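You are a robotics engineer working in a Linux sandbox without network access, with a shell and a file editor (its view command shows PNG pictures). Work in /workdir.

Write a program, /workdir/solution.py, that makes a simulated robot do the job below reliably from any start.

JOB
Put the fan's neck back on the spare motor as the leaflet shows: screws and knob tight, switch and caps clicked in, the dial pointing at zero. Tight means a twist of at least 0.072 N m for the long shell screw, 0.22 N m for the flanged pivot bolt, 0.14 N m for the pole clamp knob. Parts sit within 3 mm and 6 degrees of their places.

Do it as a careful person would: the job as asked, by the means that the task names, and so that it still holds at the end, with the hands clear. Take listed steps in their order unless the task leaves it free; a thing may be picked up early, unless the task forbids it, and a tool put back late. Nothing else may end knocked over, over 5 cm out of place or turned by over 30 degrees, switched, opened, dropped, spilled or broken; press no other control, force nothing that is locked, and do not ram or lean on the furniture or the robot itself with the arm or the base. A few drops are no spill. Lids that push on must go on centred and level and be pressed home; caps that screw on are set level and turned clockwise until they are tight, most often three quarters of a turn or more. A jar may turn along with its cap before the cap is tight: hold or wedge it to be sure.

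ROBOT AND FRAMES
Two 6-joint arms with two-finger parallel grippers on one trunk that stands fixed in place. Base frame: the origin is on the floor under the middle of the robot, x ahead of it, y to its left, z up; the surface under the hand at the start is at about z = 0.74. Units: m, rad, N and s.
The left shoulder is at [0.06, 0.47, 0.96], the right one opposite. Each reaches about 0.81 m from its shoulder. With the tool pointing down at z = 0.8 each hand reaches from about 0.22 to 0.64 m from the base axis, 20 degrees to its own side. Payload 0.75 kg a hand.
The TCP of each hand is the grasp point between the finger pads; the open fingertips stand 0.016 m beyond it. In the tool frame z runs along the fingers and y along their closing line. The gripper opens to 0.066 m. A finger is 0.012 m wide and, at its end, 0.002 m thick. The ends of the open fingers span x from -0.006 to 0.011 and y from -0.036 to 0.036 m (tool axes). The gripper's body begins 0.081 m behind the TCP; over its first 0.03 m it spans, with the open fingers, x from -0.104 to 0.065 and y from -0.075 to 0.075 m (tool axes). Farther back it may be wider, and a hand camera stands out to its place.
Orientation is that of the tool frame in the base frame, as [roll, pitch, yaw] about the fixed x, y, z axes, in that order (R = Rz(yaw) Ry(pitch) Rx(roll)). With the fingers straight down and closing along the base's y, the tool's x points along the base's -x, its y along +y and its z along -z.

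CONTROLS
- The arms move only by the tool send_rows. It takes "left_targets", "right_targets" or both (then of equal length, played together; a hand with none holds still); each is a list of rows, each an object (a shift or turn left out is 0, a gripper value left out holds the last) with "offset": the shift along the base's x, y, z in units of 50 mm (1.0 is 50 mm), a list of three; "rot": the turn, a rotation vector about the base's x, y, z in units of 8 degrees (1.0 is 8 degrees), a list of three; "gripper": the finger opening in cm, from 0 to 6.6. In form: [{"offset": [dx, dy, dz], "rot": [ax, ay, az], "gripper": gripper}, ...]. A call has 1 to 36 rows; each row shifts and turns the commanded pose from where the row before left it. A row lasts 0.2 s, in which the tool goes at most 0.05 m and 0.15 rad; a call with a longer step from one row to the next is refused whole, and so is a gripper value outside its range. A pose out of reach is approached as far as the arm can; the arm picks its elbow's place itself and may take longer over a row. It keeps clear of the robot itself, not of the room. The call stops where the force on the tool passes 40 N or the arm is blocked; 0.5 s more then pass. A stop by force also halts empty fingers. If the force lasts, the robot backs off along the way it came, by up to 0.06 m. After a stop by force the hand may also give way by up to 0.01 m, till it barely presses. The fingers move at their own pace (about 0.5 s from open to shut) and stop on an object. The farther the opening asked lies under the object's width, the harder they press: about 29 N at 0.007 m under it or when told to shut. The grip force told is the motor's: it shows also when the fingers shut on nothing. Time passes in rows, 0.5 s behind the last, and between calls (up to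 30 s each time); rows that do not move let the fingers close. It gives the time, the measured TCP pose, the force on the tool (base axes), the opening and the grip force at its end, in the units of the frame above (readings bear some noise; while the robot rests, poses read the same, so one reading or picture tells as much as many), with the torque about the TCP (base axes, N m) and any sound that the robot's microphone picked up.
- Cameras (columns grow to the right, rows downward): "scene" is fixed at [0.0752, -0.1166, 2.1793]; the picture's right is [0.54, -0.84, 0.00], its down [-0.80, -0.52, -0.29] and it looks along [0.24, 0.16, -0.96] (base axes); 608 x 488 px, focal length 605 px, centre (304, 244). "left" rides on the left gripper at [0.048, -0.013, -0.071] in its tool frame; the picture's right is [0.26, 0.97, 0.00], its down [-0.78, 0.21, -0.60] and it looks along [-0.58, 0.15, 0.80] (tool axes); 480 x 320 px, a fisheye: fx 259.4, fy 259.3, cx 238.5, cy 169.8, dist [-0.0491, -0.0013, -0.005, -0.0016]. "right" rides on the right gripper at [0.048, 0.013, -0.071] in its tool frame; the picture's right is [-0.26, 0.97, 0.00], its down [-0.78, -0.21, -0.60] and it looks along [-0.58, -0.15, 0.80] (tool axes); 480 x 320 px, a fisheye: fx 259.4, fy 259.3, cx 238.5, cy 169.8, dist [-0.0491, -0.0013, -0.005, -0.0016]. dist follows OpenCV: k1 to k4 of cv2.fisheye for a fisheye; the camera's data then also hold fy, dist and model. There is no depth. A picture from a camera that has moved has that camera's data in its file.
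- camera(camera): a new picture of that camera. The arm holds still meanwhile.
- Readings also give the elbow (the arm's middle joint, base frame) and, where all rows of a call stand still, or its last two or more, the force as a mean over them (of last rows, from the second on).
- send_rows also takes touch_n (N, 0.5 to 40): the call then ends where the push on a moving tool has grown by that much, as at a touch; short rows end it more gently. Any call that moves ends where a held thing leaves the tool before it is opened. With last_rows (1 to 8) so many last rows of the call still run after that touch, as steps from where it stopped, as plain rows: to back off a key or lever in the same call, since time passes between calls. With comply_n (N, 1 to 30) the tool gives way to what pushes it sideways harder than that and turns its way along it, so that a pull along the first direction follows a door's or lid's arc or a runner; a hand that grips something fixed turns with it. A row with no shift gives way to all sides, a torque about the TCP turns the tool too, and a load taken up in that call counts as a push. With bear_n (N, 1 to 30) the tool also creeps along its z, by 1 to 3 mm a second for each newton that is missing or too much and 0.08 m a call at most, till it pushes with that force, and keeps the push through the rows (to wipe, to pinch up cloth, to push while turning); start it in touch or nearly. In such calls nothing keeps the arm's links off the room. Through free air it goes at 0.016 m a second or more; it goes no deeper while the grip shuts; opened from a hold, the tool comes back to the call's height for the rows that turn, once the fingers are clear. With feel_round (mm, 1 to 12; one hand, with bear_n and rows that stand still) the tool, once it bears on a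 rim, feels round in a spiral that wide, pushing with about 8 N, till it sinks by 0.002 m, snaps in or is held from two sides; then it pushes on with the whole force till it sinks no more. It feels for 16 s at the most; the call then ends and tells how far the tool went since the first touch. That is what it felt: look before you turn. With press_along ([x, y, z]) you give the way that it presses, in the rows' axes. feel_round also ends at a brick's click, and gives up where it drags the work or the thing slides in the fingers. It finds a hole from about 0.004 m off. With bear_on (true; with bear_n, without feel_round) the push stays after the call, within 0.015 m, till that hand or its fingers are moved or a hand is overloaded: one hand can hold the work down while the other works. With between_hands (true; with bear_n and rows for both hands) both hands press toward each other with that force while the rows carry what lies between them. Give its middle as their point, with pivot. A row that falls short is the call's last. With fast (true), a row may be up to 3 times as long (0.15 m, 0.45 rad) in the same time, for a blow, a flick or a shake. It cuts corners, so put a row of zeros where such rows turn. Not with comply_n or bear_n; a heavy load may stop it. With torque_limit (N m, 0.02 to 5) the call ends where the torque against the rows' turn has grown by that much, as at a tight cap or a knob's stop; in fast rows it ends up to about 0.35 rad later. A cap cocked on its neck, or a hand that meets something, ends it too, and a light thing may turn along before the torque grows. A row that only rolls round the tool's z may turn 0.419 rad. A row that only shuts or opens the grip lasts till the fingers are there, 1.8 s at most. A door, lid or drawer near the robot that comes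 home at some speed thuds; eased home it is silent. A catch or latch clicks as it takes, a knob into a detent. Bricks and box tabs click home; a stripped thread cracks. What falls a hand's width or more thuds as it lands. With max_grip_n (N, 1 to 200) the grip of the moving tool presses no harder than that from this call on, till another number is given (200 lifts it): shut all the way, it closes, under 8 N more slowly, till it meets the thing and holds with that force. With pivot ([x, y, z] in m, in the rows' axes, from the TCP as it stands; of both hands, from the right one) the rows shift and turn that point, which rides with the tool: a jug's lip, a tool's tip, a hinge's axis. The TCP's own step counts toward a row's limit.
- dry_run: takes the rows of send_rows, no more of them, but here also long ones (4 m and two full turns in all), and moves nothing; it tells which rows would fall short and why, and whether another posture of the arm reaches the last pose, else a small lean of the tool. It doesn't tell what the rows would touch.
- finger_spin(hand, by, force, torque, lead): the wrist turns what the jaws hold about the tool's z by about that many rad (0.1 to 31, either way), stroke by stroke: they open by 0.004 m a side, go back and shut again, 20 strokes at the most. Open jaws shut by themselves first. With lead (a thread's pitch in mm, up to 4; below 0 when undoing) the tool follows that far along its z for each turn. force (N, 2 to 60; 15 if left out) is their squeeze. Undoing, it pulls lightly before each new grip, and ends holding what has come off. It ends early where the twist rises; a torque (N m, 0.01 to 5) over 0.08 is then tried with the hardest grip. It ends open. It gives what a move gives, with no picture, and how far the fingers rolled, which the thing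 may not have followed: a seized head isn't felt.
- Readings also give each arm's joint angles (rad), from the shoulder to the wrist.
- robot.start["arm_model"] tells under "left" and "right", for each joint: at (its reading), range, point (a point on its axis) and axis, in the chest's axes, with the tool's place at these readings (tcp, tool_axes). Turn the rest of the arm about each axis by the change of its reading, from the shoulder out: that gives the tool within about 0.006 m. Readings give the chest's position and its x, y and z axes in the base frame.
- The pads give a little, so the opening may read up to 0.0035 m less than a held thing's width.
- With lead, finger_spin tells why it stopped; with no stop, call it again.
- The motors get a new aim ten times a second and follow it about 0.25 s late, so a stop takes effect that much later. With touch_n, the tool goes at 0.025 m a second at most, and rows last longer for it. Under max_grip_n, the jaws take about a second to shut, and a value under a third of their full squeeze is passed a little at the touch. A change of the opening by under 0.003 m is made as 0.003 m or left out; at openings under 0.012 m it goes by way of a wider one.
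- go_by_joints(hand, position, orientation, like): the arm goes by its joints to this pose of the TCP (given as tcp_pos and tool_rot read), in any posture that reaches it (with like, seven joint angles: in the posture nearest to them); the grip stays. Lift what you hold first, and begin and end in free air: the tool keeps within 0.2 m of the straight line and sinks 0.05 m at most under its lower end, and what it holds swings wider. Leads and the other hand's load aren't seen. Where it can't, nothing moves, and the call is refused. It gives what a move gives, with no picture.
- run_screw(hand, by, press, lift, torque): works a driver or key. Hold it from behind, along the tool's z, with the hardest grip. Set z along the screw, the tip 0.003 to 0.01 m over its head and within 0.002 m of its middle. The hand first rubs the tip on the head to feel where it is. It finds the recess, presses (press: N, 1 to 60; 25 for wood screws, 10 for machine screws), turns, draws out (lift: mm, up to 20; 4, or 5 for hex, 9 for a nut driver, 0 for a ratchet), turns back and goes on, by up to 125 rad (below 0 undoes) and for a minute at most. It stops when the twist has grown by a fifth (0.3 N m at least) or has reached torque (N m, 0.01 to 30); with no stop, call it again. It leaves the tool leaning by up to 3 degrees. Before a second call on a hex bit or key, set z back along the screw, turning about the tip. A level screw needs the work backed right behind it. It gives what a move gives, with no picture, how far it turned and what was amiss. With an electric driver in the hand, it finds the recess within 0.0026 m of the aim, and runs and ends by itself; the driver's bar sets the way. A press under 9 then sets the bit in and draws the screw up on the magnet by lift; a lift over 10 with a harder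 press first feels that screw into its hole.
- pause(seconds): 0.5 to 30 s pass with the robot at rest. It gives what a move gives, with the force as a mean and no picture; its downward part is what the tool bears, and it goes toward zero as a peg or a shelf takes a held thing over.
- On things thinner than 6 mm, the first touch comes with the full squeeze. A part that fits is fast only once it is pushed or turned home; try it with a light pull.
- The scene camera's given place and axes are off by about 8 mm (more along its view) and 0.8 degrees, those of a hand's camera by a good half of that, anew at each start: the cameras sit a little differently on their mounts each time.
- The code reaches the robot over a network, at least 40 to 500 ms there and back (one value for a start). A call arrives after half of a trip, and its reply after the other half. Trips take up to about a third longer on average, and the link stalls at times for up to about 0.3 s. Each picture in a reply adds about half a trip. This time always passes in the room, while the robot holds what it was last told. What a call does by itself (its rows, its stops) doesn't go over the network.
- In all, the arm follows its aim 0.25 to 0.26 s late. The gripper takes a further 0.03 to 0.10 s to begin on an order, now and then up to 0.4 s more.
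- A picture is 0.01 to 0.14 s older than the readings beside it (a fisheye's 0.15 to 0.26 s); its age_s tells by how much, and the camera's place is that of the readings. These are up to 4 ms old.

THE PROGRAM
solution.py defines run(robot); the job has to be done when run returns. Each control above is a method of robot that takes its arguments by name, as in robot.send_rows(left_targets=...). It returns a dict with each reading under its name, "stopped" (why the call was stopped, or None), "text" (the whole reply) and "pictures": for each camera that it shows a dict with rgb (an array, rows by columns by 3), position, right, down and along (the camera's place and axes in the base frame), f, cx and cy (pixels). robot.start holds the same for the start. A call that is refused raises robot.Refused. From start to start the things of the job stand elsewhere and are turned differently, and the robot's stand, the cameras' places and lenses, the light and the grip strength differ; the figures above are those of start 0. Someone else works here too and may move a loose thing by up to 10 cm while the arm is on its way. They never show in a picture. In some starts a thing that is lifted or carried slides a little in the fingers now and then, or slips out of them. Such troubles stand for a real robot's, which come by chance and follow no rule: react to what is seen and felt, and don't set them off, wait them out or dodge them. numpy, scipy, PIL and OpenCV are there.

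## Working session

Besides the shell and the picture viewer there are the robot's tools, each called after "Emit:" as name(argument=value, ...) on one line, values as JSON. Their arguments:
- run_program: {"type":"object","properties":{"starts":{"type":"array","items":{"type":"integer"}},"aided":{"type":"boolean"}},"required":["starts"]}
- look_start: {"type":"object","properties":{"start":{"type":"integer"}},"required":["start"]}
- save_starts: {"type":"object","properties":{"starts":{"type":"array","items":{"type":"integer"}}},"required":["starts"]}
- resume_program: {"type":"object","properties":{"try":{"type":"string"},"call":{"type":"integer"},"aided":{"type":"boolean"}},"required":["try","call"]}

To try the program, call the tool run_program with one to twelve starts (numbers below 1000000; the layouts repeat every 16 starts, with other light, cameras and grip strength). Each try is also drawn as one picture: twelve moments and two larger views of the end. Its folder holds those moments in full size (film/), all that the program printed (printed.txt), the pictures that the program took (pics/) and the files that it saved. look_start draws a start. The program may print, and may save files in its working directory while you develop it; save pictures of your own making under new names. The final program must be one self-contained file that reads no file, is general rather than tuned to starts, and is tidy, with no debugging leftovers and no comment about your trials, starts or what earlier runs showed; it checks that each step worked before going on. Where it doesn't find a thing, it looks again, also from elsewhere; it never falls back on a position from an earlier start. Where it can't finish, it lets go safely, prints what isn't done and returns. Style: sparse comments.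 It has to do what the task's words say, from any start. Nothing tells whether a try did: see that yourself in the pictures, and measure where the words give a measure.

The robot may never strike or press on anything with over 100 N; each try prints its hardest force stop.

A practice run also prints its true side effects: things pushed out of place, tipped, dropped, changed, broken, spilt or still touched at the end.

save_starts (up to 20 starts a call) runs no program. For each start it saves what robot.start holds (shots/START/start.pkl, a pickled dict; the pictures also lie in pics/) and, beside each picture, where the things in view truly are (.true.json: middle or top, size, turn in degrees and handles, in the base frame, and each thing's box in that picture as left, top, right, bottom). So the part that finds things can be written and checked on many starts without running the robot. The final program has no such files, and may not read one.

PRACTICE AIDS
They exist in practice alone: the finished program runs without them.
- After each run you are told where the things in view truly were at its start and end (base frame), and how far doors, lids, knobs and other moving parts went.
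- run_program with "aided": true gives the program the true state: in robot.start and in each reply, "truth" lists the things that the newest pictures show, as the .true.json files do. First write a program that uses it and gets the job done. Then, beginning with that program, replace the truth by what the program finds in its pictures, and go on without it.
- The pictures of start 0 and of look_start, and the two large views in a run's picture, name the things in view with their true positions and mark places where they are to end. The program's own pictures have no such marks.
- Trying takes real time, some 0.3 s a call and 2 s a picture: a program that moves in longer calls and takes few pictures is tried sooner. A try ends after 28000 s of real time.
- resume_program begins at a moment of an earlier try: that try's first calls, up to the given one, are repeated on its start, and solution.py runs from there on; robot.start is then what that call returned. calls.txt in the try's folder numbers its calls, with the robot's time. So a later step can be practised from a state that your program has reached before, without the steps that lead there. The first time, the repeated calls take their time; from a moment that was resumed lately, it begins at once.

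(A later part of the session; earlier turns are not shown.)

```bash
cd /workdir; cat src/a_geom* src/b_shapes* src/c_vision*
```

```text
import itertools

import cv2
import numpy as np
from scipy.spatial import ConvexHull

MM = 0.001
DEG = np.pi / 180
TABLE = 0.74
EX, EY, EZ = np.eye(3)


# ---------------------------------------------------------------- poses

def norm(v):
    return float(np.linalg.norm(v))


def unit(v):
    v = np.asarray(v, float)
    return v / (np.linalg.norm(v, axis=-1, keepdims=True) + 1e-12)


def rot(w):
    return cv2.Rodrigues(np.asarray(w, float))[0]


def rotvec(R):
    w = np.array([R[2, 1] - R[1, 2], R[0, 2] - R[2, 0], R[1, 0] - R[0, 1]]) / 2
    s, c = norm(w), (np.trace(R) - 1) / 2
    if s < 1e-4:
        return w if c > 0 else cv2.Rodrigues(np.ascontiguousarray(R))[0].ravel()
    return w * np.arctan2(s, c) / s


def pose(p=(0, 0, 0), R=None):
    T = np.eye(4)
    T[:3, 3] = p
    if R is not None:
        T[:3, :3] = R
    return T


def shift(x=0.0, y=0.0, z=0.0):
    """A translation given in millimetres."""
    return pose(np.array([x, y, z]) * MM)


def turn(axis, degrees):
    return pose(R=rot(np.asarray(axis) * degrees * DEG))


def inv(T):
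    return pose(-T[:3, :3].T @ T[:3, 3], T[:3, :3].T)


def apply(T, points):
    return np.asarray(points) @ T[:3, :3].T + T[:3, 3]


def exp(x):
    return pose(x[:3], rot(x[3:6]))


def log(T):
    return np.r_[T[:3, 3], rotvec(T[:3, :3])]


def about(point, w):
    R = rot(w)
    return pose(point - R @ point, R)


def skew(v):
    return np.array([[0, -v[2], v[1]], [v[2], 0, -v[0]], [-v[1], v[0], 0]])


def adjoint(T):
    R = T[:3, :3]
    A = np.zeros((6, 6))
    A[:3, :3] = A[3:, 3:] = R
    A[:3, 3:] = skew(T[:3, 3]) @ R
    return A


def spread(mm, degrees):
    """Covariance of a pose from standard deviations along and about its axes."""
    return np.diag(np.r_[np.ones(3) * mm * MM, np.ones(3) * degrees * DEG] ** 2)


def heading(v):
    return np.arctan2(v[1], v[0]) / DEG


def angle(a, b):
    return np.arccos(np.clip(unit(a) @ unit(b), -1, 1)) / DEG


def wrap(degrees, period=360):
    return (degrees + period / 2) % period - period / 2


# ---------------------------------------------------------------- solids (sizes in millimetres)

GRAZE = 0.15 * MM


def line(a, b, step=1.0):
    """Samples of an edge: rows of point and tangent."""
    a, b = np.array(a, float), np.array(b, float)
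    n = max(1, round(norm(b - a) / step))
    s = (np.arange(n)[:, None] + 0.5) / n
    return np.hstack([(a + s * (b - a)) * MM, np.tile(unit(b - a), (n, 1))])


def outline(corners, step=1.0):
    return np.vstack([line(a, b, step) for a, b in zip(corners, np.roll(corners, -1, 0))])


def circle(r, z, x=0.0, y=0.0):
    n = max(16, round(2 * np.pi * r))
    a = (np.arange(n) + 0.5) * 2 * np.pi / n
    c, s, o = np.cos(a), np.sin(a), np.zeros(n)
    return np.stack([(x + r * c) * MM, (y + r * s) * MM, o + z * MM, -s, c, o], 1)


def moved(T, edges):
    return np.hstack([apply(T, edges[:, :3]), edges[:, 3:] @ T[:3, :3].T])


def span(planes, origin, rays):
    """Where rays from one origin enter and leave a convex set of planes."""
    rate = rays @ planes[:, :3].T
    rate[np.abs(rate) < 1e-9] = 1e-9
    t = -(planes[:, :3] @ origin + planes[:, 3]) / rate
    return np.maximum(np.where(rate < 0, t, 0).max(1), 0), np.where(rate > 0, t, 9).min(1)


class Hull:
    def __init__(self, corners, drawn=True):
        self.corners = np.array(corners, float) * MM
        hull = ConvexHull(self.corners)
        self.planes = np.unique(hull.equations.round(7), axis=0)
        edges = [np.zeros((0, 6))]
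        for i, j in itertools.product(range(len(hull.simplices)), range(3)):
            k = hull.neighbors[i, j]
            if drawn and k > i and hull.equations[i, :3] @ hull.equations[k, :3] < 0.95:
                edges.append(line(*self.corners[np.delete(hull.simplices[i], j)] / MM))
        self.creases = np.vstack(edges)

    def edges(self, eye):
        return self.creases

    def hit(self, origin, rays):
        near, far = span(self.planes + [0, 0, 0, GRAZE], origin, rays)
        return np.where(near < far, near, np.inf)

    def distance(self, points):
        return (points @ self.planes[:, :3].T + self.planes[:, 3]).max(-1)


def box(x, y, z, drawn=True):
    """Each side is a (from, to) pair, or a width about zero."""
    sides = [s if isinstance(s, tuple) else (-s / 2, s / 2) for s in (x, y, z)]
    return Hull(list(itertools.product(*sides)), drawn)


class Lathe:
    """A closed (radius, height) profile turned about z; half keeps only the side with that sign of x."""

    CELL = 0.1

    def __init__(self, profile, place=None, half=0, drawn=True):
        P = np.array(profile, float)
        self.place = np.eye(4) if place is None else place
        self.back, self.half, self.drawn = inv(self.place), half, drawn
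        r, low, high = P[:, 0].max(), P[:, 1].min(), P[:, 1].max()
        self.bound = box((-r * (half <= 0), r * (half >= 0)), 2 * r, (low, high), False)
        self.corners = apply(self.place, self.bound.corners)
        self.low = low - 1
        solid = np.zeros((int((high - low + 2) / self.CELL), int((r + 1) / self.CELL)), np.uint8)
        cv2.fillPoly(solid, [np.round((P - [0, self.low]) / self.CELL).astype(np.int32)], 1)
        outer, inner = (cv2.distanceTransform(m, cv2.DIST_L2, 5) for m in (1 - solid, solid))
        self.field = (outer - inner + solid) * self.CELL * MM
        creases, bends, walls = [np.zeros((0, 6))], [np.zeros((0, 10))], []
        for a, b, c in zip(np.roll(P, 1, 0), P, np.roll(P, -1, 0)):
            if b[0] > 0 and angle(b - a, c - b) > 32:
                creases.append(circle(*b))
            elif b[0] > 0:
                ring = circle(*b)
                bends.append(np.hstack([ring, np.tile(np.r_[b - a, c - b], (len(ring), 1))]))
            if abs(c[1] - b[1]) > 0.01 and b[0] + c[0] > 0:
                walls.append(line([b[0], 0, b[1]], [c[0], 0, c[1]]))
        if half:
            creases += [outline([(0, s * p[0], p[1]) for p in P]) for s in (1, -1)]
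        self.creases, self.bends, self.walls = np.vstack(creases), np.vstack(bends), np.vstack(walls)

    def edges(self, eye):
        if not self.drawn:
            return np.zeros((0, 6))
        e = apply(self.back, eye)
        r, z, dr, dz = self.walls[:, [0, 2, 3, 5]].T
        cos = (r + dr / dz * (e[2] - z)) / (np.hypot(e[0], e[1]) + 1e-9)
        ok = np.abs(cos) < 0.98
        B = self.bends
        out, up = ((e[:2] - B[:, :2]) * unit(B[:, :2])).sum(1), e[2] - B[:, 2]
        found = [self.creases, B[(B[:, 7] * out - B[:, 6] * up) * (B[:, 9] * out - B[:, 8] * up) < 0, :6]]
        for side in (1, -1):
            a = np.arctan2(e[1], e[0]) + side * np.arccos(cos[ok])
            c, s = np.cos(a), np.sin(a)
            points = np.stack([r[ok] * c, r[ok] * s, z[ok]], 1)
            normals = np.stack([dz[ok] * c, dz[ok] * s, -dr[ok]], 1)
            found.append(np.hstack([points, unit(np.cross(normals, points - e))]))
        found = np.vstack(found)
        return moved(self.place, found[found[:, 0] * self.half >= 0])

    def inner_distance(self, x, y, z):
        rows, cols = self.field.shape
        u, v = np.sqrt(x * x + y * y) / (self.CELL * MM), (z / MM - self.low) / self.CELL
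        i, j = np.clip(v, 0, rows - 1), np.minimum(u, cols - 1)
        beyond = np.sqrt((u - j) ** 2 + (v - i) ** 2) * (self.CELL * MM)
        return self.field[(i + 0.5).astype(np.int32), (j + 0.5).astype(np.int32)] + beyond

    def hit(self, origin, rays):
        origin, rays = apply(self.back, origin), rays @ self.place[:3, :3]
        near, far = span(self.bound.planes + [0, 0, 0, GRAZE], origin, rays)
        depth = np.full(len(rays), np.inf)
        ids = np.flatnonzero(near < far)
        t = near[ids]
        while len(ids):
            d = self.inner_distance(*(origin + rays[ids] * t[:, None]).T)
            inside = d < -GRAZE
            depth[ids[inside]] = t[inside]
            t = t + np.maximum(0.8 * d, 0) + 0.6 * MM
            on = ~inside & (t < far[ids])
            ids, t = ids[on], t[on]
        return depth

    def distance(self, points):
        p = apply(self.back, points)
        d = self.inner_distance(p[..., 0], p[..., 1], p[..., 2])
        return np.maximum(d, -self.half * p[..., 0]) if self.half else d


def tube(outer, z0, z1, inner=0.0, place=None, drawn=True):
    return Lathe([(inner, z0), (outer, z0), (outer, z1), (inner, z1)], place, drawn=drawn)


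class Shape:
    """Solids, and marks: further edges drawn on them."""

    def __init__(self, solids, marks=()):
        self.solids, self.marks = solids, list(marks)
        corners = np.vstack([s.corners for s in solids])
        self.low, self.high = corners.min(0), corners.max(0)
        self.middle = (self.low + self.high) / 2
        self.radius = norm(self.high - self.low) / 2

    def hit(self, origin, rays):
        return np.min([s.hit(origin, rays) for s in self.solids], 0)

    def distance(self, points):
        return np.min([s.distance(points) for s in self.solids], 0)

    def edges(self, eye):
        return np.vstack([s.edges(eye) for s in self.solids] + self.marks)


# ---------------------------------------------------------------- what the things look like

def lying(z):
    """Lays a lathe's axis along x at height z; its own x then points down."""
    return shift(z=z) @ turn(EY, 90)


def bench_shape():
    plate, seat, lug_top, post_top, cheek, gap = ~9.4, ~55.8, ~57.7, ~79.2, ~71.9, ~19.9
    saddle, side, lug, under = (~-167.4, ~-145.7), ~33.0, ~18.8, ~48.5
    step, mount = ~40.1, ~26.4
    solids = [
        box((~-175.3, step), ~91.0, (0, plate)),
        box((step, ~181.0), (~-71.6, ~87.4), (0, plate)),
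        box((~-99.5, ~-44.5), ~59.0, (plate, ~45.4)),
        box(saddle, 2 * gap, (plate, seat), False),
        box(saddle, (gap, side), (plate, cheek)),
        box(saddle, (-side, -gap), (plate, cheek)),
        box((~-13.5, ~13.1), ~30.8, (plate, under)),
        tube(lug, under, lug_top),
        box((~10.0, mount), ~28.0, (under, lug_top), False),
        tube(~7.3, lug_top, post_top, ~3.2),
        box((mount, ~51.5), (~-33.2, ~28.8), (~47.9, ~102.2)),
        Lathe([(0, -82), (40, -82), (58, -60), (64, 0), (68, 72), (0, 72)], shift(108, 0, 66) @ turn(EX, 90), drawn=False),
        tube(22, 60, 90, place=shift(108, 0, 66) @ turn(EX, 90), drawn=False),
        tube(4, 60, 155, place=shift(108, 0, 66) @ turn(EX, 90), drawn=False),
    ]
    head, apart = ~3.7, ~37.9
    marks = [circle(head, plate + 0.3, x, y) for x in (~-129.6, ~20.5) for y in (-apart, apart)]
    marks += [line((x, -gap, seat), (x, gap, seat)) for x in saddle]
    return Shape(solids, marks)


def stands_shape():
    rack_top, block_top, tray, rail, rails, seat_top = ~26.1, ~70.0, ~5.8, ~6.4, (~-172.0, ~-127.3), ~12.2
    solids = [
        box((~28.2, ~62.1), (~-284.6, ~-154.9), (0, rack_top)),
        box((~-13.7, ~35.9), (~-382.9, ~-333.4), (0, block_top)),
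        box((~-183.5, ~-116.2), (~-154.7, ~-95.3), (0, tray)),
        box(rails, (~-140.8, ~-135.6), (tray, rail)),
        box(rails, (~-114.0, ~-108.8), (tray, rail)),
        box((~-139.7, ~-109.6), (~-374.7, ~-344.7), (0, seat_top)),
        box((~-208.4, ~-191.0), (~-319.7, ~-280.2), (0, ~8.8)),
    ]
    row = ~45.2
    marks = [circle(~3.1, rack_top, row, ~-229.7), circle(~3.0, rack_top, row, ~-263.7),
             circle(~4.0, block_top, ~11.1, ~-358.1), circle(~5.5, seat_top, ~-124.6, ~-359.8)]
    return Shape(solids, marks)


def lower_shape():
    rim, floor, outer, inner, top, eye, lobe = ~29.9, ~9.5, ~48.8, ~45.8, ~29.5, ~71.7, ~17.9
    end, pipe, bore, post, under, fence = ~-107.3, ~19.5, ~16.5, ~35.1, ~20.5, ~14.9
    bowl = Lathe([(0, 0), (~33.2, 0), (~44.4, 12), (outer, 24), (outer, rim), (inner, rim), (44, 20), (~39.1, floor), (0, floor)])
    lip, lip_end = ~13.0, end + 2
    trough = Lathe([(lip, end), (pipe, end), (pipe, -44), (bore, -44), (bore, lip_end), (lip, lip_end)], lying(rim), 1)
    thick, thin, hole, shoulder, post_top = ~5.2, ~4.4, ~2.2, rim, ~33.4
    posts = [Lathe([(hole, floor), (thick, floor), (thick, shoulder), (thin, shoulder), (thin, post_top), (hole, post_top)],
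                   shift(y=y)) for y in (-post, post)]
    web = ~12.9
    solids = [bowl, trough, tube(lobe, under, top, ~8.4, shift(eye)), box((46, eye - 12), 2 * web, (under, top), False)]
    marks = [line((47, y, top), (eye - 13, y, top)) for y in (-web, web)]
    wall, square, apart, length, width = ~0.9, ~15.3, ~26.6, ~8.0, ~17.5
    for x, a, b in ((-apart, length, width), (0, square, square), (apart, length, width)):
        for s in (1, -1):
            solids.append(box((x + s * a, x + s * (a + wall)), 2 * b, (floor, fence), False))
            solids.append(box((x - a - wall, x + a + wall), (s * b, s * (b + wall)), (floor, fence), False))
        for w, z in ((0, floor), (0, fence), (wall, fence)):
            marks.append(outline([(x - a - w, -b - w, z), (x + a + w, -b - w, z), (x + a + w, b + w, z), (x - a - w, b + w, z)]))
    return Shape(solids + posts, marks)


def upper_shape():
    top, hole, end, pipe, post = ~30.3, ~3.9, ~-106.1, ~19.4, ~34.8
    dome = Lathe([(45, 0), (48, 0), (~47.9, 8), (~45.5, 15), (~42.2, 21), (~38.2, 26), (34, ~28.5), (27, top), (hole, top),
                  (hole, 28), (27, 28), (40, 19)])
    trough = Lathe([(13, end), (pipe, end), (pipe, -42), (16, -42), (16, end + 2), (13, end + 2)], lying(0), -1)
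    boss, bore, boss_top = ~7.1, ~3.2, ~29.5
    solids = [tube(boss, 22, boss_top, bore, shift(y=y)) for y in (-post, post)]
    solids += [tube(8.3, 22, ~36.4, ~5.7, shift(~31.0)), tube(~7.2, 17, ~31.0, ~3.5, shift(~-79.5))]
    return Shape([dome, trough] + solids)


def switch_shape():
    side, height = ~27.5, ~27.7
    return Shape([box(side, side, (0, height)), tube(1.9, height, 61.5)])


def dial_shape():
    deck = ~12.6
    return Shape([tube(~17.0, 0, deck), box(~32.7, 6.4, (deck, ~22.9))])


def bush_shape():
    neck, hole = ~6.3, ~3.2
    return Shape([tube(~4.9, 0, neck, hole), tube(~8.0, neck, ~17.8, hole)])


def bolt_shape():
    return Shape([tube(2.3, 0, 23.8), tube(10.4, 23.8, 25.3), tube(4.7, 25.3, 29.3)])


def knob_shape():
    neck, under, top, mean, wave = ~10.8, ~15.7, ~25.7, ~14.9, ~0.7
    a = np.arange(96) * np.pi / 48
    r = mean + wave * np.cos(8 * a)
    marks = [outline(np.stack([r * np.cos(a), r * np.sin(a), 0 * a + z], 1)) for z in (under, top)]
    return Shape([tube(2.4, 0, neck), tube(~5.4, neck, under), tube(13.6, under, top, drawn=False)], marks)


def screw_shape():
    neck, head = 40.0, ~4.4
    return Shape([tube(~2.4, 0, neck), Lathe([(0, neck), (head, neck), (head, 42.9), (3.5, 43.9), (0, 43.9)])])


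def ring_shape():
    return Shape([tube(~18.8, 0, ~8.1, ~8.9)])


def washer_shape():
    return Shape([tube(~13.8, 0, ~4.1, ~8.5)])


def cap_shape():
    r = ~17.3
    return Shape([Lathe([(0, 0), (r, 0), (r, ~11.8), (~15.5, 14.0), (0, 14.0)])])


def capacitor_shape():
    return Shape([box(~31.7, ~13.6, (0, ~29.7))])


def terminal_shape():
    return Shape([box(~31.3, ~13.4, (0, ~23.7))])


def sleeve_shape():
    half = ~26.5
    return Shape([tube(~15.9, -half, half, 13.0)])


def finger_shape(side, grow=0.0):
    """One finger in the tool's frame, with the jaws shut."""
    near, far, near_z, far_z, thick = 8.6, -3.4, 15.4, 15.3, 1.8
    tip_y, root_near, root_far, root_in, root_out, root_side = -0.2, 19.7, -9.0, 5.2, 26.0, 20.0
    blade = [(near, tip_y, near_z), (far, tip_y, far_z), (near, tip_y + thick, near_z), (far, tip_y + thick, far_z),
             (root_near, root_in, -41), (root_far, root_in, -41), (root_side, root_out, -41), (root_far, root_out, -41)]
    knuckle = [(x, y, z) for y in (4.5, 24.5) for x, z in ((-7, -41), (21, -40.5), (27, -45), (30, -53), (27, -66), (-11, -66))]
    solids = []
    for corners in (np.array(blade), np.array(knuckle)):
        corners = np.vstack([corners + np.array(c) * grow for c in itertools.product((-1, 1), repeat=3)]) if grow else corners
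        solids.append(Hull(corners * [1, side, 1], drawn=not solids and not grow))
    return Shape(solids)


# ---------------------------------------------------------------- pictures

GAMMA = 2.2
BINS = 8
DRAWS = np.random.default_rng(0).standard_normal((1500, 6))
DRAWS[0] = 0


def frame_of(data):
    U, _, V = np.linalg.svd(np.array([data["right"], data["down"], data["along"]]).T)
    return pose(data["position"], U @ V)


class Picture:
    """A fisheye picture. T is the camera's pose; blockers are shapes that ride with it."""

    def __init__(self, data):
        self.rgb = np.ascontiguousarray(data["rgb"])
        self.f, self.c, self.k = np.array([data["f"], data["fy"]]), np.array([data["cx"], data["cy"]]), data["dist"]
        self.T = frame_of(data)
        self.light = cv2.GaussianBlur(cv2.LUT(self.rgb, (np.arange(256, dtype="f4") / 255) ** GAMMA), (0, 0), 0.6)
        self.size = np.array(self.rgb.shape[1::-1])
        self.blockers, self.maps = [], {}

    def stretch(self, theta):
        u, k = np.minimum(theta, 1.35) ** 2, self.k
        return 1 + u * (k[0] + u * (k[1] + u * (k[2] + u * k[3])))

    def project(self, X):
        r = np.hypot(X[..., 0], X[..., 1]) + 1e-12
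        theta = np.arctan2(r, X[..., 2])
        return X[..., :2] * (theta * self.stretch(theta) / r)[..., None] * self.f + self.c

    def rays(self, uv):
        m = (np.asarray(uv, float) - self.c) / self.f
        theta = r = np.linalg.norm(m, axis=-1, keepdims=True) + 1e-12
        for _ in range(10):
            theta = r / self.stretch(theta)
        return np.concatenate([m / r * np.sin(theta), np.cos(theta)], -1)

    def inside(self, uv, margin=3):
        return ((uv > margin) & (uv < self.size - 1 - margin)).all(-1) & (((uv - self.c) ** 2).sum(-1) < self.f[0] ** 2)

    def flow(self, X):
        """How the pixels of points move with a twist given in the camera's frame."""
        G = np.stack([self.project(X + e * 1e-6) - self.project(X - e * 1e-6) for e in np.eye(3)], -1) / 2e-6
        return np.concatenate([G, np.cross(X[:, None], G)], -1)

    def edge_map(self, blur):
        """Edge strength, 0 to 255, for each direction of the gradient."""
        if 0 not in self.maps:
            image = cv2.GaussianBlur(self.rgb.astype("f4"), (0, 0), 0.7)
            gx, gy = cv2.Scharr(image, -1, 1, 0, scale=1 / 32), cv2.Scharr(image, -1, 0, 1, scale=1 / 32)
            ones = np.ones((1, 3), "f4")
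            power, phase = cv2.cartToPolar(cv2.transform(gx * gx - gy * gy, ones), cv2.transform(2 * gx * gy, ones))
            strength = power / (power + 20 + 0.7 * cv2.blur(power, (7, 7)))
            turns = np.arange(BINS, dtype="f4") * np.float32(2 * np.pi / BINS)
            self.maps[0] = np.array([(255 * strength * np.maximum(0, np.cos(phase - a)) ** 2).astype("u1") for a in turns])
        if blur not in self.maps:
            disc = cv2.getStructuringElement(cv2.MORPH_ELLIPSE, (2 * blur + 1,) * 2)
            self.maps[blur] = np.array([cv2.GaussianBlur(cv2.dilate(m, disc), (0, 0), 0.8 * blur) for m in self.maps[0]])
        return self.maps[blur]

    def support(self, uv, normals, blur):
        """Edge strength under pixels (..., n, 2) whose edges have the given normals (n, 2)."""
        bins = np.round(np.arctan2(normals[..., 1], normals[..., 0]) * BINS / np.pi).astype(np.int32) % BINS
        u, v = (np.clip(uv[..., i] + 0.5, 0, self.size[i] - 1).astype(np.int32) for i in (0, 1))
        return self.edge_map(blur).take((bins * self.size[1] + v) * self.size[0] + u)

    def match(self, uv, normals, reach):
        """The offset of the likeliest edge along each normal, and how clear it is."""
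        offsets = np.arange(-reach - 1, reach + 1.01, 0.5)
        along = normals[:, None, ::-1] * [1, -1]
        line_ = uv[:, None] + offsets[:, None] * normals[:, None]
        a, b, c = (cv2.remap(self.light, (line_ + s * along).astype("f4"), None, cv2.INTER_CUBIC, borderMode=cv2.BORDER_REPLICATE)
                   for s in (-1, 0, 1))
        mean = (a + b + c) / 3
        change = mean[:, 2:] - mean[:, :-2]
        across, aside = np.linalg.norm(change, axis=-1), np.linalg.norm(c - a, axis=-1)[:, 2:-2] / 2
        shown = np.linalg.norm(change * (np.maximum(mean[:, 1:-1], 0) + 0.003) ** (1 / GAMMA - 1), axis=-1)[:, 1:-1] * 255 / GAMMA
        before, here, after = across[:, :-2], across[:, 1:-1], across[:, 2:]
        merit = ((here > before) & (here >= after) & (here > 2 * aside) & (shown > 3)) * np.sqrt(shown)
        best = np.arange(len(uv)), (merit * np.exp(-0.85 * (offsets[2:-2] / reach) ** 2)).argmax(1)
        bend = np.minimum(before[best] - 2 * here[best] + after[best], -1e-7)
        clear = (merit[best] > 0) * shown[best] / (shown[best] + 10)
        return np.where(clear > 0, offsets[2:-2][best[1]] + 0.25 * (before[best] - after[best]) / bend, 0), clear

    def hidden(self, X, others):
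        """Which points (camera frame) lie behind one of the others, given as (shape, pose in the room)."""
        depth, rays, out = np.linalg.norm(X, axis=1), unit(X), np.zeros(len(X), bool)
        for shape, C in self.blockers + [(s, inv(self.T) @ T) for s, T in others]:
            middle = apply(C, shape.middle)
            nearest = np.clip(rays @ middle, 0, depth)[:, None] * rays
            ids = np.flatnonzero(~out & (((nearest - middle) ** 2).sum(1) < shape.radius ** 2))
            if len(ids):
                out[ids] = shape.hit(inv(C)[:3, 3], rays[ids] @ C[:3, :3]) < depth[ids] - 0.5 * MM
        return out

    def visible(self, shape, T, others, apart=2.0):
        """Edge samples of a shape at pose T that this picture can show, some pixels apart."""
        C = inv(self.T) @ T
        eye = inv(C)[:3, 3]
        edges = shape.edges(eye)
        X = apply(C, edges[:, :3])
        uv = self.project(X)
        length = np.linalg.norm(self.project(X + edges[:, 3:] @ C[:3, :3].T * MM) - uv, axis=1)
        ids = np.flatnonzero((np.diff(np.floor(np.cumsum(np.r_[0, np.minimum(length / apart, 1)]))) > 0) & self.inside(uv))
        ids = ids[~self.hidden(X[ids], others)]
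        if len(ids):
            ids = ids[shape.hit(eye, unit(edges[ids, :3] - eye)) > np.linalg.norm(X[ids], axis=1) - 0.1 * MM]
        return edges[ids]

    def trace(self, edges, T):
        """Pixels and normals of edge samples, and the pixels' flow with a twist in the shape's own frame."""
        C = inv(self.T) @ T
        X = apply(C, edges[:, :3])
        uv = self.project(X)
        tangents = unit(self.project(X + edges[:, 3:] @ C[:3, :3].T * 1e-5) - uv)
        return uv, tangents[:, ::-1] * [1, -1], self.flow(X) @ adjoint(C)


class Fit:
    """Lays a shape on the edges in pictures, starting from pose T with covariance cov in the shape's frame."""

    def __init__(self, shape, T, cov, pictures, others, blurs=(1,), reaches=(3, 2, 1.5)):
        self.T, self.information, self.score, self.count = T, np.zeros((6, 6)), 0.0, 0
        values, vectors = np.linalg.eigh(cov)
        root = vectors * np.sqrt(np.maximum(values, 0))
        views = self.views(shape, pictures, others)
        for stage, blur in enumerate(blurs if views else ()):
            self.search(views, root * 0.45 ** stage, blur, 0.004 * (stage == 0))
        if views and max(np.abs(p.trace(e[:1], T)[0] - p.trace(e[:1], self.T)[0]).max() for p, e in views) > 3:
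            views = self.views(shape, pictures, others)
        for reach in reaches if views else ():
            self.descend(views, reach, T, cov)

    def views(self, shape, pictures, others):
        found = [(p, p.visible(shape, self.T, others)) for p in pictures]
        return [(p, edges) for p, edges in found if len(edges) > 5]

    def search(self, views, root, blur, penalty):
        twists = (DRAWS @ root.T).astype("f4")
        every = 1 + sum(len(edges) for _, edges in views) // 300
        total, count = 0, 0
        for picture, edges in views:
            uv, normals, flow = picture.trace(edges[::every], self.T)
            tried = (twists @ flow.reshape(-1, 6).T.astype("f4")).reshape(len(twists), -1, 2) + uv.astype("f4")
            total, count = total + picture.support(tried, normals, blur).sum(1), count + len(uv)
        self.T = self.T @ exp(twists[np.argmax(total / (255 * count) - penalty * (DRAWS ** 2).sum(1))].astype(float))

    def descend(self, views, reach, start, cov):
        rows = []
        for picture, edges in views:
            uv, normals, flow = picture.trace(edges, self.T)
            rows.append(np.c_[np.einsum("ni,nij->nj", normals, flow), np.stack(picture.match(uv, normals, reach), 1)])
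        rows = np.vstack(rows)
        J, offset, clear = rows[:, :6], rows[:, 6], rows[:, 7]
        back, step = log(inv(self.T) @ start), np.zeros(6)
        for _ in range(4):
            weight = clear / (1 + ((offset - J @ step) / (0.3 * reach)) ** 2)
            self.information = J.T @ (J * weight[:, None])
            step = back + np.linalg.solve(np.eye(6) + cov @ self.information, cov @ J.T @ (weight * (offset - J @ back)))
        self.T, self.count = self.T @ exp(step), len(rows)
        self.score = float(np.mean(clear * (np.abs(offset - J @ step) < 0.8)))
```

```bash
cd /workdir; cat src/d_arm* src/e_parts*
```

```text
# ---------------------------------------------------------------- an arm

DOWN = turn(EY, 180)
PAD = np.array([3.0, 0, 13.0]) * MM
TIP = np.array([0, 0, 15.4]) * MM
WIDEST = 66 * MM
REACH = 0.6
# A joint hangs by SAG, trails its aim by PLAY in the way it last moved, and gives by 1 / STIFFNESS under a torque.
SAG = np.array([0, 20.0, 8.0, 0, 1.0, 0]) * 1e-3
PLAY = np.array([2.5, 15.0, 6.0, 3.0, 3.5, 3.0]) * 1e-3
TICK = 1.6e-3
STIFFNESS = np.array([200.0, 430, 430, 100, 100, 50])
# Doubt about the arm's base, its joints' zeros and the camera's mount.
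DOUBT = np.r_[np.array([20, 20, 7]) * MM, np.array([0.4, 0.4, 2, 0.6, 0.6, 0.6, 2.5, 2.5, 2.5]) * DEG, [3.5 * MM] * 3, [0.45 * DEG] * 3]
FINGERS = {side: finger_shape(side) for side in (1, -1)}
FAT_FINGERS = {side: finger_shape(side, 0.9) for side in (1, -1)}


class Trouble(Exception):
    """A step went otherwise than planned."""


def spun(axis, angles):
    """Rotations about one coordinate axis, as a stack of poses."""
    i, j = (axis + 1) % 3, (axis + 2) % 3
    T = np.zeros(np.shape(angles) + (4, 4)) + np.eye(4)
    T[..., i, i] = T[..., j, j] = np.cos(angles)
    T[..., j, i] = np.sin(angles)
    T[..., i, j] = -T[..., j, i]
    return T


def small_log(T):
    w = [T[..., 2, 1] - T[..., 1, 2], T[..., 0, 2] - T[..., 2, 0], T[..., 1, 0] - T[..., 0, 1]]
    return np.concatenate([T[..., :3, 3], np.stack(w, -1) / 2], -1)


def lifted(T, height):
    return pose(EZ * height) @ T


def between(A, B, share):
    return pose(A[:3, 3] + share * (B[:3, 3] - A[:3, 3]), rot(share * rotvec(B[:3, :3] @ A[:3, :3].T)) @ A[:3, :3])


class Arm:
    """Kinematics, calibration and motion. Poses are true ones; joint values are as the motors read them."""

    def __init__(self, robot, side):
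        self.robot, self.side = robot, side
        model, chest = robot.start["arm_model"][side], np.array(robot.start["chest position"])
        self.shoulder, elbow, wrist = np.array(model["point"])[[1, 3, 5]] + chest
        tool = pose(model["tcp"] + chest, np.array(model["tool_axes"]).T)
        self.links = norm(elbow - self.shoulder), norm(wrist - elbow), norm(tool[:3, 3] - wrist)
        self.errors, self.doubt, self.sightings = np.zeros(18), np.diag(DOUBT ** 2), []
        real = [0, 1, 3, 4, 5, 6]
        q = self.nominal_joints(tool)
        self.signs = np.sign((self.jacobian(q)[3:].T * np.array(model["axis"])[real]).sum(1))
        self.zeros = q - self.signs * np.array(model["at"])[real]
        self.limits = np.sort(self.zeros + self.signs * np.array(model["range"])[real].T, 0) + [[0.05], [-0.05]]
        self.read(robot.start)
        self.mount = inv(self.nominal(self.q)) @ frame_of(robot.start["pictures"][side])
        self.aim, self.way, self.lag = self.q, np.zeros(6), -SAG
        self.held, self.grasp = None, None

    # kinematics

    def chain(self, q):
        """Frames at the elbow, the wrist and the tool."""
        upper, fore, hand = (pose(EX * length) for length in self.links)
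        elbow = pose(self.shoulder) @ spun(2, q[..., 0]) @ spun(1, q[..., 1]) @ upper
        wrist = elbow @ spun(1, q[..., 2]) @ fore
        return elbow, wrist, wrist @ spun(0, q[..., 3]) @ spun(1, q[..., 4]) @ spun(0, q[..., 5]) @ (hand @ spun(1, np.pi / 2))

    def nominal(self, q):
        return self.chain(q)[2]

    def nominal_joints(self, T):
        upper, fore, hand = self.links
        v = T[..., :3, 3] - hand * T[..., :3, 2] - self.shoulder
        waist = np.arctan2(v[..., 1], v[..., 0])
        elbow = np.arccos(np.clip(((v * v).sum(-1) - upper ** 2 - fore ** 2) / (2 * upper * fore), -1, 1))
        shoulder = -np.arctan2(v[..., 2], np.hypot(v[..., 0], v[..., 1])) - np.arctan2(fore * np.sin(elbow), upper + fore * np.cos(elbow))
        M = spun(1, -shoulder - elbow) @ spun(2, -waist) @ T @ spun(1, -np.pi / 2)
        wrist = np.arctan2(M[..., 1, 0], -M[..., 2, 0]), np.arccos(np.clip(M[..., 0, 0], -1, 1)), np.arctan2(M[..., 0, 1], M[..., 0, 2])
        return np.stack([waist, shoulder, elbow, *wrist], -1)

    def base(self, errors):
        return pose(self.shoulder) @ exp(errors[:6]) @ pose(-self.shoulder)

    def true(self, q, errors=None):
        errors = self.errors if errors is None else errors
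        return self.base(errors) @ self.nominal(q + errors[6:12])

    def joints(self, T):
        return self.nominal_joints(inv(self.base(self.errors)) @ T) - self.errors[6:12]

    def stretch(self, q):
        upper, fore, _ = self.links
        return np.sqrt(upper ** 2 + fore ** 2 + 2 * upper * fore * np.cos(q[..., 2]))

    def allows(self, q):
        within = ((q > self.limits[0]) & (q < self.limits[1])).all(-1)
        return within & (self.stretch(q) < REACH) & (self.stretch(q) > 0.17) & (q[..., 4] > 0.2) & (np.abs(q[..., [0, 3]]) < 1.9).all(-1)

    def jacobian(self, q, point=(0, 0, 0)):
        """How a point of the tool moves and turns with each joint, in the room's axes."""
        T = self.true(q + np.vstack([np.zeros(6), np.eye(6) * 1e-6])) @ pose(point)
        return adjoint(pose(R=T[0, :3, :3])) @ small_log(inv(T[0]) @ T[1:]).T / 1e-6

    @property
    def tool(self):
        return self.true(self.q)

    # calibration

    def eye(self, q, errors=None):
        """The camera's pose in the room, or without joint values in the tool's frame."""
        errors = self.errors if errors is None else errors
        mount = self.mount @ exp(errors[12:])
        return mount if q is None else self.true(q, errors) @ mount

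    def eye_jacobian(self, q):
        back = np.linalg.inv(self.eye(q))
        return np.stack([small_log(back @ self.eye(q, self.errors + e)) for e in np.eye(18) * 1e-6], -1) / 1e-6

    def sight(self, picture, shape, T, others, carried=False, **search):
        """Learns where the camera truly is from a shape whose pose T is known, in the room or on the tool."""
        q = None if carried else picture.q
        A = adjoint(inv(T) @ picture.T)
        J = self.eye_jacobian(q)
        fit = Fit(shape, T, A @ (2 * J @ self.doubt @ J.T + spread(0.4, 0.12)) @ A.T, [picture], others, **search)
        if fit.count > 60 and fit.score > 0.27:
            information = 0.3 * A.T @ fit.information @ A
            information = np.linalg.solve(np.eye(6) + information @ spread(0.15, 0.05), information)
            self.sightings.append((q, self.eye(q) @ inv(picture.T) @ T @ inv(fit.T) @ picture.T, information))
            self.calibrate()
            self.place(picture)
        return fit

    def calibrate(self):
        groups = [[s for s in self.sightings if (s[0] is None) == carried] for carried in (False, True)]
        for _ in range(3):
            H, b = np.diag(DOUBT ** -2), -self.errors / DOUBT ** 2
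            for group in filter(None, groups):
                q, seen, information = zip(*group)
                q = None if q[0] is None else np.array(q)
                miss = small_log(np.linalg.inv(self.eye(q)) @ np.array(seen))
                J = np.broadcast_to(self.eye_jacobian(q), (len(miss), 6, 18))
                chi = np.einsum("ni,nij,nj->n", miss, information, miss)
                weighted = J.transpose(0, 2, 1) @ (np.array(information) / np.sqrt(1 + chi / 8)[:, None, None])
                H, b = H + (weighted @ J).sum(0), b + (weighted @ miss[..., None]).sum(0)[:, 0]
            self.doubt = np.linalg.inv(H)
            self.errors = self.errors + self.doubt @ b

    def place(self, picture):
        picture.T = self.eye(picture.q)
        back = inv(self.eye(None))
        picture.blockers = [(FAT_FINGERS[s], back @ pose(EY * s * picture.width / 2)) for s in (1, -1)]

    def picture(self):
        picture = Picture(self.robot.camera(camera=self.side)["pictures"][self.side])
        picture.q, picture.width, picture.arm = self.q, self.width, self
        self.place(picture)
        return picture

    def sight_fingers(self, picture):
        solids = [Hull(s.corners / MM + [0, side * picture.width / MM / 2, 0], i == 0)
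                  for side in (1, -1) for i, s in enumerate(FINGERS[side].solids)]
        picture.blockers = []
        fit = self.sight(picture, Shape(solids), self.true(picture.q), [], carried=True, blurs=(6, 3, 1, 1), reaches=(5, 3, 2, 1.5))
        self.place(picture)
        return fit

    # motion

    def read(self, reply):
        self.q = self.zeros + self.signs * np.delete(reply[self.side + "_joint angles"], 2)
        self.width = reply[self.side + "_width"]
        self.force, self.torque = np.array(reply[self.side + "_contact_force"]), np.array(reply[self.side + "_ft_torque"])
        self.told = reply.get("text", "")

    def aim_for(self, q, way=0):
        """The aim under which the joints come to rest at q, having moved a given way; the shoulder's load grows with reach."""
        load = np.ones(6)
        load[1] = (self.links[0] * np.cos(q[1]) + self.links[1] * np.cos(q[1] + q[2])) / 0.48
        return q + (self.lag + PLAY * way) * load

    def jump(self, q):
        """Goes by the joints, after which the aim is known exactly, whereas rows let it drift."""
        T = self.nominal(q)
        angles = np.arctan2(T[2, 1], T[2, 2]), -np.arcsin(T[2, 0]), np.arctan2(T[1, 0], T[0, 0])
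        like = np.insert((q - self.zeros) * self.signs, 2, 0)
        self.moved(q, self.robot.go_by_joints(hand=self.side, position=T[:3, 3].tolist(), orientation=np.array(angles).tolist(),
                                              like=like.tolist()))

    def moved(self, aim, reply):
        self.read(reply)
        self.aim = aim
        if reply["stopped"]:
            self.aim, self.way = self.q, np.zeros(6)
            raise Trouble(f"the {self.side} arm was stopped")

    def play(self, aims, opening=None, **limits):
        """Sends joint aims as rows."""
        for first in range(0, len(aims), 36):
            part = np.array(aims[first:first + 36])
            T = self.nominal(np.vstack([self.aim, part]))
            rows = [{"offset": ((B[:3, 3] - A[:3, 3]) / 0.05).round(9).tolist(),
                     "rot": (rotvec(B[:3, :3] @ A[:3, :3].T) / (8 * DEG)).round(9).tolist()} for A, B in zip(T, T[1:])]
            if opening is not None:
                rows[0]["gripper"] = float(np.clip(opening * 100, 0, 6.6))
            self.moved(part[-1], self.robot.send_rows(**{self.side + "_targets": rows}, **limits))

    def follow(self, path, opening=None, rest=0, free=True):
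        """Moves the joints along a path. In free air, what they fall short by is made up for in later moves."""
        aims, start = [], self.q
        for before, q in zip([start, *path], path):
            self.way = np.clip(self.way + (q - before) / 0.0005, -1, 1)
            aims.append(self.aim_for(q, self.way))
        self.play(aims + aims[-1:] * rest, opening)
        if free:
            short = (path[-1] - self.q) * (np.abs(self.q - start) > 0.006)
            self.lag = np.clip(self.lag + 0.2 * short, -SAG - PLAY, -SAG + PLAY)

    def nudge(self, step, relax=False):
        """A small step of some joints; one that sticks gets a further tick each time. Relaxed, the others don't creep."""
        way = np.sign(step)
        change = way * np.maximum(way * (self.aim_for(self.q + step, 0.85 * way) - self.aim), TICK)
        if relax:
            change = np.where(way, change, self.aim_for(self.q) - self.aim)
        self.way = np.where(way, way, self.way * (not relax))
        try:
            self.jump(self.aim + change)
        except self.robot.Refused as e:
            note("refused", e)
            self.play([self.aim + change])

    def grip(self, opening):
        self.play([self.aim], opening)

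    def paced(self, a, b):
        """A straight way in joint space, cut into rows."""
        shares = np.linspace(0, 1, 41)
        T = self.nominal(a + shares[:, None] * (b - a))
        steps = small_log(np.linalg.inv(T[:-1]) @ T[1:])
        time = np.r_[0, np.cumsum(np.maximum(np.linalg.norm(steps[:, :3], axis=1) / 0.032, np.linalg.norm(steps[:, 3:], axis=1) / 0.1))]
        return list(a + np.interp(np.linspace(0, time[-1], int(time[-1]) + 2)[1:], time, shares)[:, None] * (b - a))

    def glide(self, T, pace=6 * MM, **how):
        """Moves the tool in a straight line."""
        start = self.tool
        way = log(inv(start) @ T)
        n = 1 + int(max(norm(way[:3]) / pace, norm(way[3:]) / 0.08))
        path = self.joints(np.array([between(start, T, (i + 1) / n) for i in range(n)]))
        if (self.stretch(path) > REACH + 4 * MM).any() or np.abs(np.diff([self.q, *path], axis=0)).max() > 1:
            raise Trouble("that lies out of reach")
        self.follow(list(path), **how)

    def settle(self, T, point=PAD, within=0.45 * MM, height=None, tries=9):
        """Sets the wrist so that the shoulder alone, in going down, takes a point of the tool to its place in T.

        With a tolerance for the height, the elbow takes it there instead, which it does in finer steps.
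        """
        joints = [1 if height is None else 2, 3, 4, 5]
        for left in range(tries, -1, -1):
            miss = apply(T, point) - apply(self.tool, point)
            twist = rotvec(T[:3, :3] @ self.tool[:3, :3].T)[2]
            J = self.jacobian(self.q, point)[[0, 1, 2, 5]]
            if height is not None and abs(miss[2]) < height:
                miss[2] = 0
            step, A = np.zeros(6), J[:, joints]
            step[joints] = np.linalg.solve(A.T @ A + 0.01 ** 2 * np.eye(4), A.T @ np.r_[miss, twist])
            off = np.abs(step) * np.r_[0, 0, 0, np.linalg.norm(J[:2, 3:5], axis=0), 0.045] / within
            off[2] = 0 if height is None else abs(miss[2]) / height
            if off.max() < 1 or not left:
                return
            step *= off >= 1
            if 0 < abs(step[3]) < 0.005:
                step[0], step[3] = step[3] * (J[:2, 3] @ J[:2, 0]) / (J[:2, 0] @ J[:2, 0]), 0
            self.nudge(step, relax=True)

    def height(self, T, point=PAD):
        return (apply(self.tool, point) - apply(T, point))[2]

    def bears(self):
        return self.force[2] > 8

    def dip(self, T, point=PAD):
        """Lowers the tool by the shoulder till it bears or is down at T; tells how far above T it is then."""
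        for _ in range(14):
            left = self.height(T, point)
            if left < 0.6 * MM or self.bears():
                break
            self.nudge(np.eye(6)[1] * min(left, 3 * MM) / -self.jacobian(self.q, point)[2, 1])
            note("sink", self, T, point)
        return self.height(T, point)


# ---------------------------------------------------------------- the parts

ROUND = 24
TURNS, PITCH = 6, 0.8 * MM


def pinch(z, width, x=0.0, across=(0,), dislike=0.0):
    """Places where the pads can close on a part: frame (closing along its y), width, and a cost."""
    return [(shift(x, 0, z) @ turn(EZ, a), width * MM, dislike) for a in across]


class Part:
    """A part's kind, and T, where it is believed to be. It looks the same after 1 / fold of a turn about its z."""

    def __init__(self, name, shape, fold, pinches, rests=(0,), stays=1, tilts=None):
        self.name, self.shape, self.fold = name, shape, fold
        self.T, self.fitted = None, False
        self.turns = spun(2, np.arange(fold) * 2 * np.pi / fold)
        points = np.vstack([shape.edges(eye)[:, :3] for eye in (EX, EY)])
        self.points = points[np.unique((points / (0.13 * shape.radius)).round(), axis=0, return_index=True)[1]]
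        self.rests = [turn(EY, r) if np.isscalar(r) else r for r in rests]
        self.rests = [lifted(R, -apply(R, points)[:, 2].min()) for R in self.rests]
        self.stays = self.rests[:stays]
        tilts = np.arange(-180, 180, 7.5) if tilts is None else tilts
        grips = [(F @ turn(EZ, flip) @ turn(EY, tilt) @ DOWN @ pose(-PAD), width, dislike)
                 for F, width, dislike in pinches for flip in ((0, 180) if fold % 2 else (0,)) for tilt in tilts]
        self.grips, self.widths, self.dislikes = map(np.array, zip(*grips))

    def doubt(self, T, mm, degrees):
        """Covariance in the part's frame, from deviations about its middle in the axes that T is given in."""
        A = adjoint(inv(T) @ pose(apply(T, self.shape.middle)))
        A[5] *= self.fold != ROUND
        return A @ spread(mm, degrees) @ A.T


def make_parts():
    around = np.arange(0, 180, 30)
    screws = [Part(f"{side} shell screw", screw_shape(), ROUND, pinch(42.5, 8.2), (87,)) for side in ("left", "right")]
    return dict(
        ring=Part("tilt ring", ring_shape(), ROUND, pinch(5, 37.4) + pinch(7, 37.4, dislike=0.3), (0, 180)),
        lower=Part("lower shell", lower_shape(), 1, pinch(28, 38.6, -59)),
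        switch=Part("switch", switch_shape(), 4, pinch(18, 27.5), (0, 90), 2),
        terminal=Part("terminal block", terminal_shape(), 2, pinch(16, 13.4) + pinch(16, 31.4, across=(90,))),
        capacitor=Part("capacitor", capacitor_shape(), 2, pinch(21, 13.6) + pinch(21, 31.7, across=(90,))),
        sleeve=Part("pole sleeve", sleeve_shape(), ROUND, pinch(0, 31.8), (90,)),
        upper=Part("upper shell", upper_shape(), 1, pinch(25, 14.4, -79.5, (90,))),
        screw1=screws[0],
        screw2=screws[1],
        washer=Part("washer", washer_shape(), ROUND, pinch(3.6, 27.4) + pinch(5, 27.4, dislike=0.3), (0, 180)),
        bolt=Part("pivot bolt", bolt_shape(), ROUND, pinch(25, 20.8), (71, 180)),
        bush=Part("cord bush", bush_shape(), ROUND, pinch(13, 15.8), (0, 90, 180)),
        cap=Part("pivot cap", cap_shape(), ROUND, pinch(8, 34.6), (0, 180)),
        knob=Part("clamp knob", knob_shape(), 8, pinch(22, 29.6, across=(22.5,)), (52, 90, 0, 180), 2),
        dial=Part("dial", dial_shape(), 1, pinch(18, 6.4) + pinch(8, 34, across=around, dislike=0.3)),
    )


class Seat:
    """Where a part goes on its base part. It first meets something `entry` millimetres higher, with its point `lead`."""

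    def __init__(self, base, T, entry, lead=(0, 0, 0), drop=0.0, push=0.0, thread=None):
        self.base, self.T, self.push, self.thread = base, T, push, thread
        self.entry, self.lead, self.drop = entry * MM, np.array(lead) * MM, drop * MM


class Thread:
    """The twist that a fastener needs, and the fingertips' height and width for running it in and for tightening it."""

    def __init__(self, torque, running, tightening, follow=1.0, squeeze=200):
        self.torque, self.follow, self.squeeze = torque, follow, squeeze
        self.running, self.tightening = np.array(running) * MM, np.array(tightening) * MM


# In the leaflet's order.
SEATS = dict(
    ring=Seat(None, shift(0, 0, 57.7), 21.5),
    lower=Seat(None, shift(-71.7, 0, 46), 13, (71.7, 0, 20.5)),
    switch=Seat("lower", shift(0, 0, 9.7), 5, push=28),
    terminal=Seat("lower", shift(26.5, 0, 9.7) @ turn(EZ, 90), 5),
    capacitor=Seat("lower", shift(-26.5, 0, 9.7) @ turn(EZ, 90), 5),
    sleeve=Seat("lower", shift(-77, 0, 29.6) @ turn(EY, 90), 16, drop=5),
    upper=Seat("lower", shift(0, 0, 30), 13),
    screw1=Seat("upper", shift(0, 34.8, -10.8), 40.3, drop=5, thread=Thread(0.072, (42.6, 8.2), (41.7, 8.2), follow=0.5)),
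    screw2=Seat("upper", shift(0, -34.8, -10.8), 40.3, drop=5, thread=Thread(0.072, (42.6, 8.2), (41.7, 8.2), follow=0.5)),
    washer=Seat(None, shift(0, 0, 75.2), 4),
    bolt=Seat(None, shift(0, 0, 55.5), 23.7, drop=5, thread=Thread(0.22, (27.2, 9.2), (24.6, 20.8))),
    bush=Seat("upper", shift(31, 0, 30.1), 6.3, push=28),
    cap=Seat(None, shift(0, 0, 75.2), 10, push=28),
    knob=Seat("upper", shift(-79.5, 0, 20), 11, drop=5, thread=Thread(0.14, (19, 30.5), (19, 30.5), follow=0, squeeze=11)),
    dial=Seat("upper", shift(0, 0, 30.5) @ turn(EZ, 90), 6.5, push=28),
)
```

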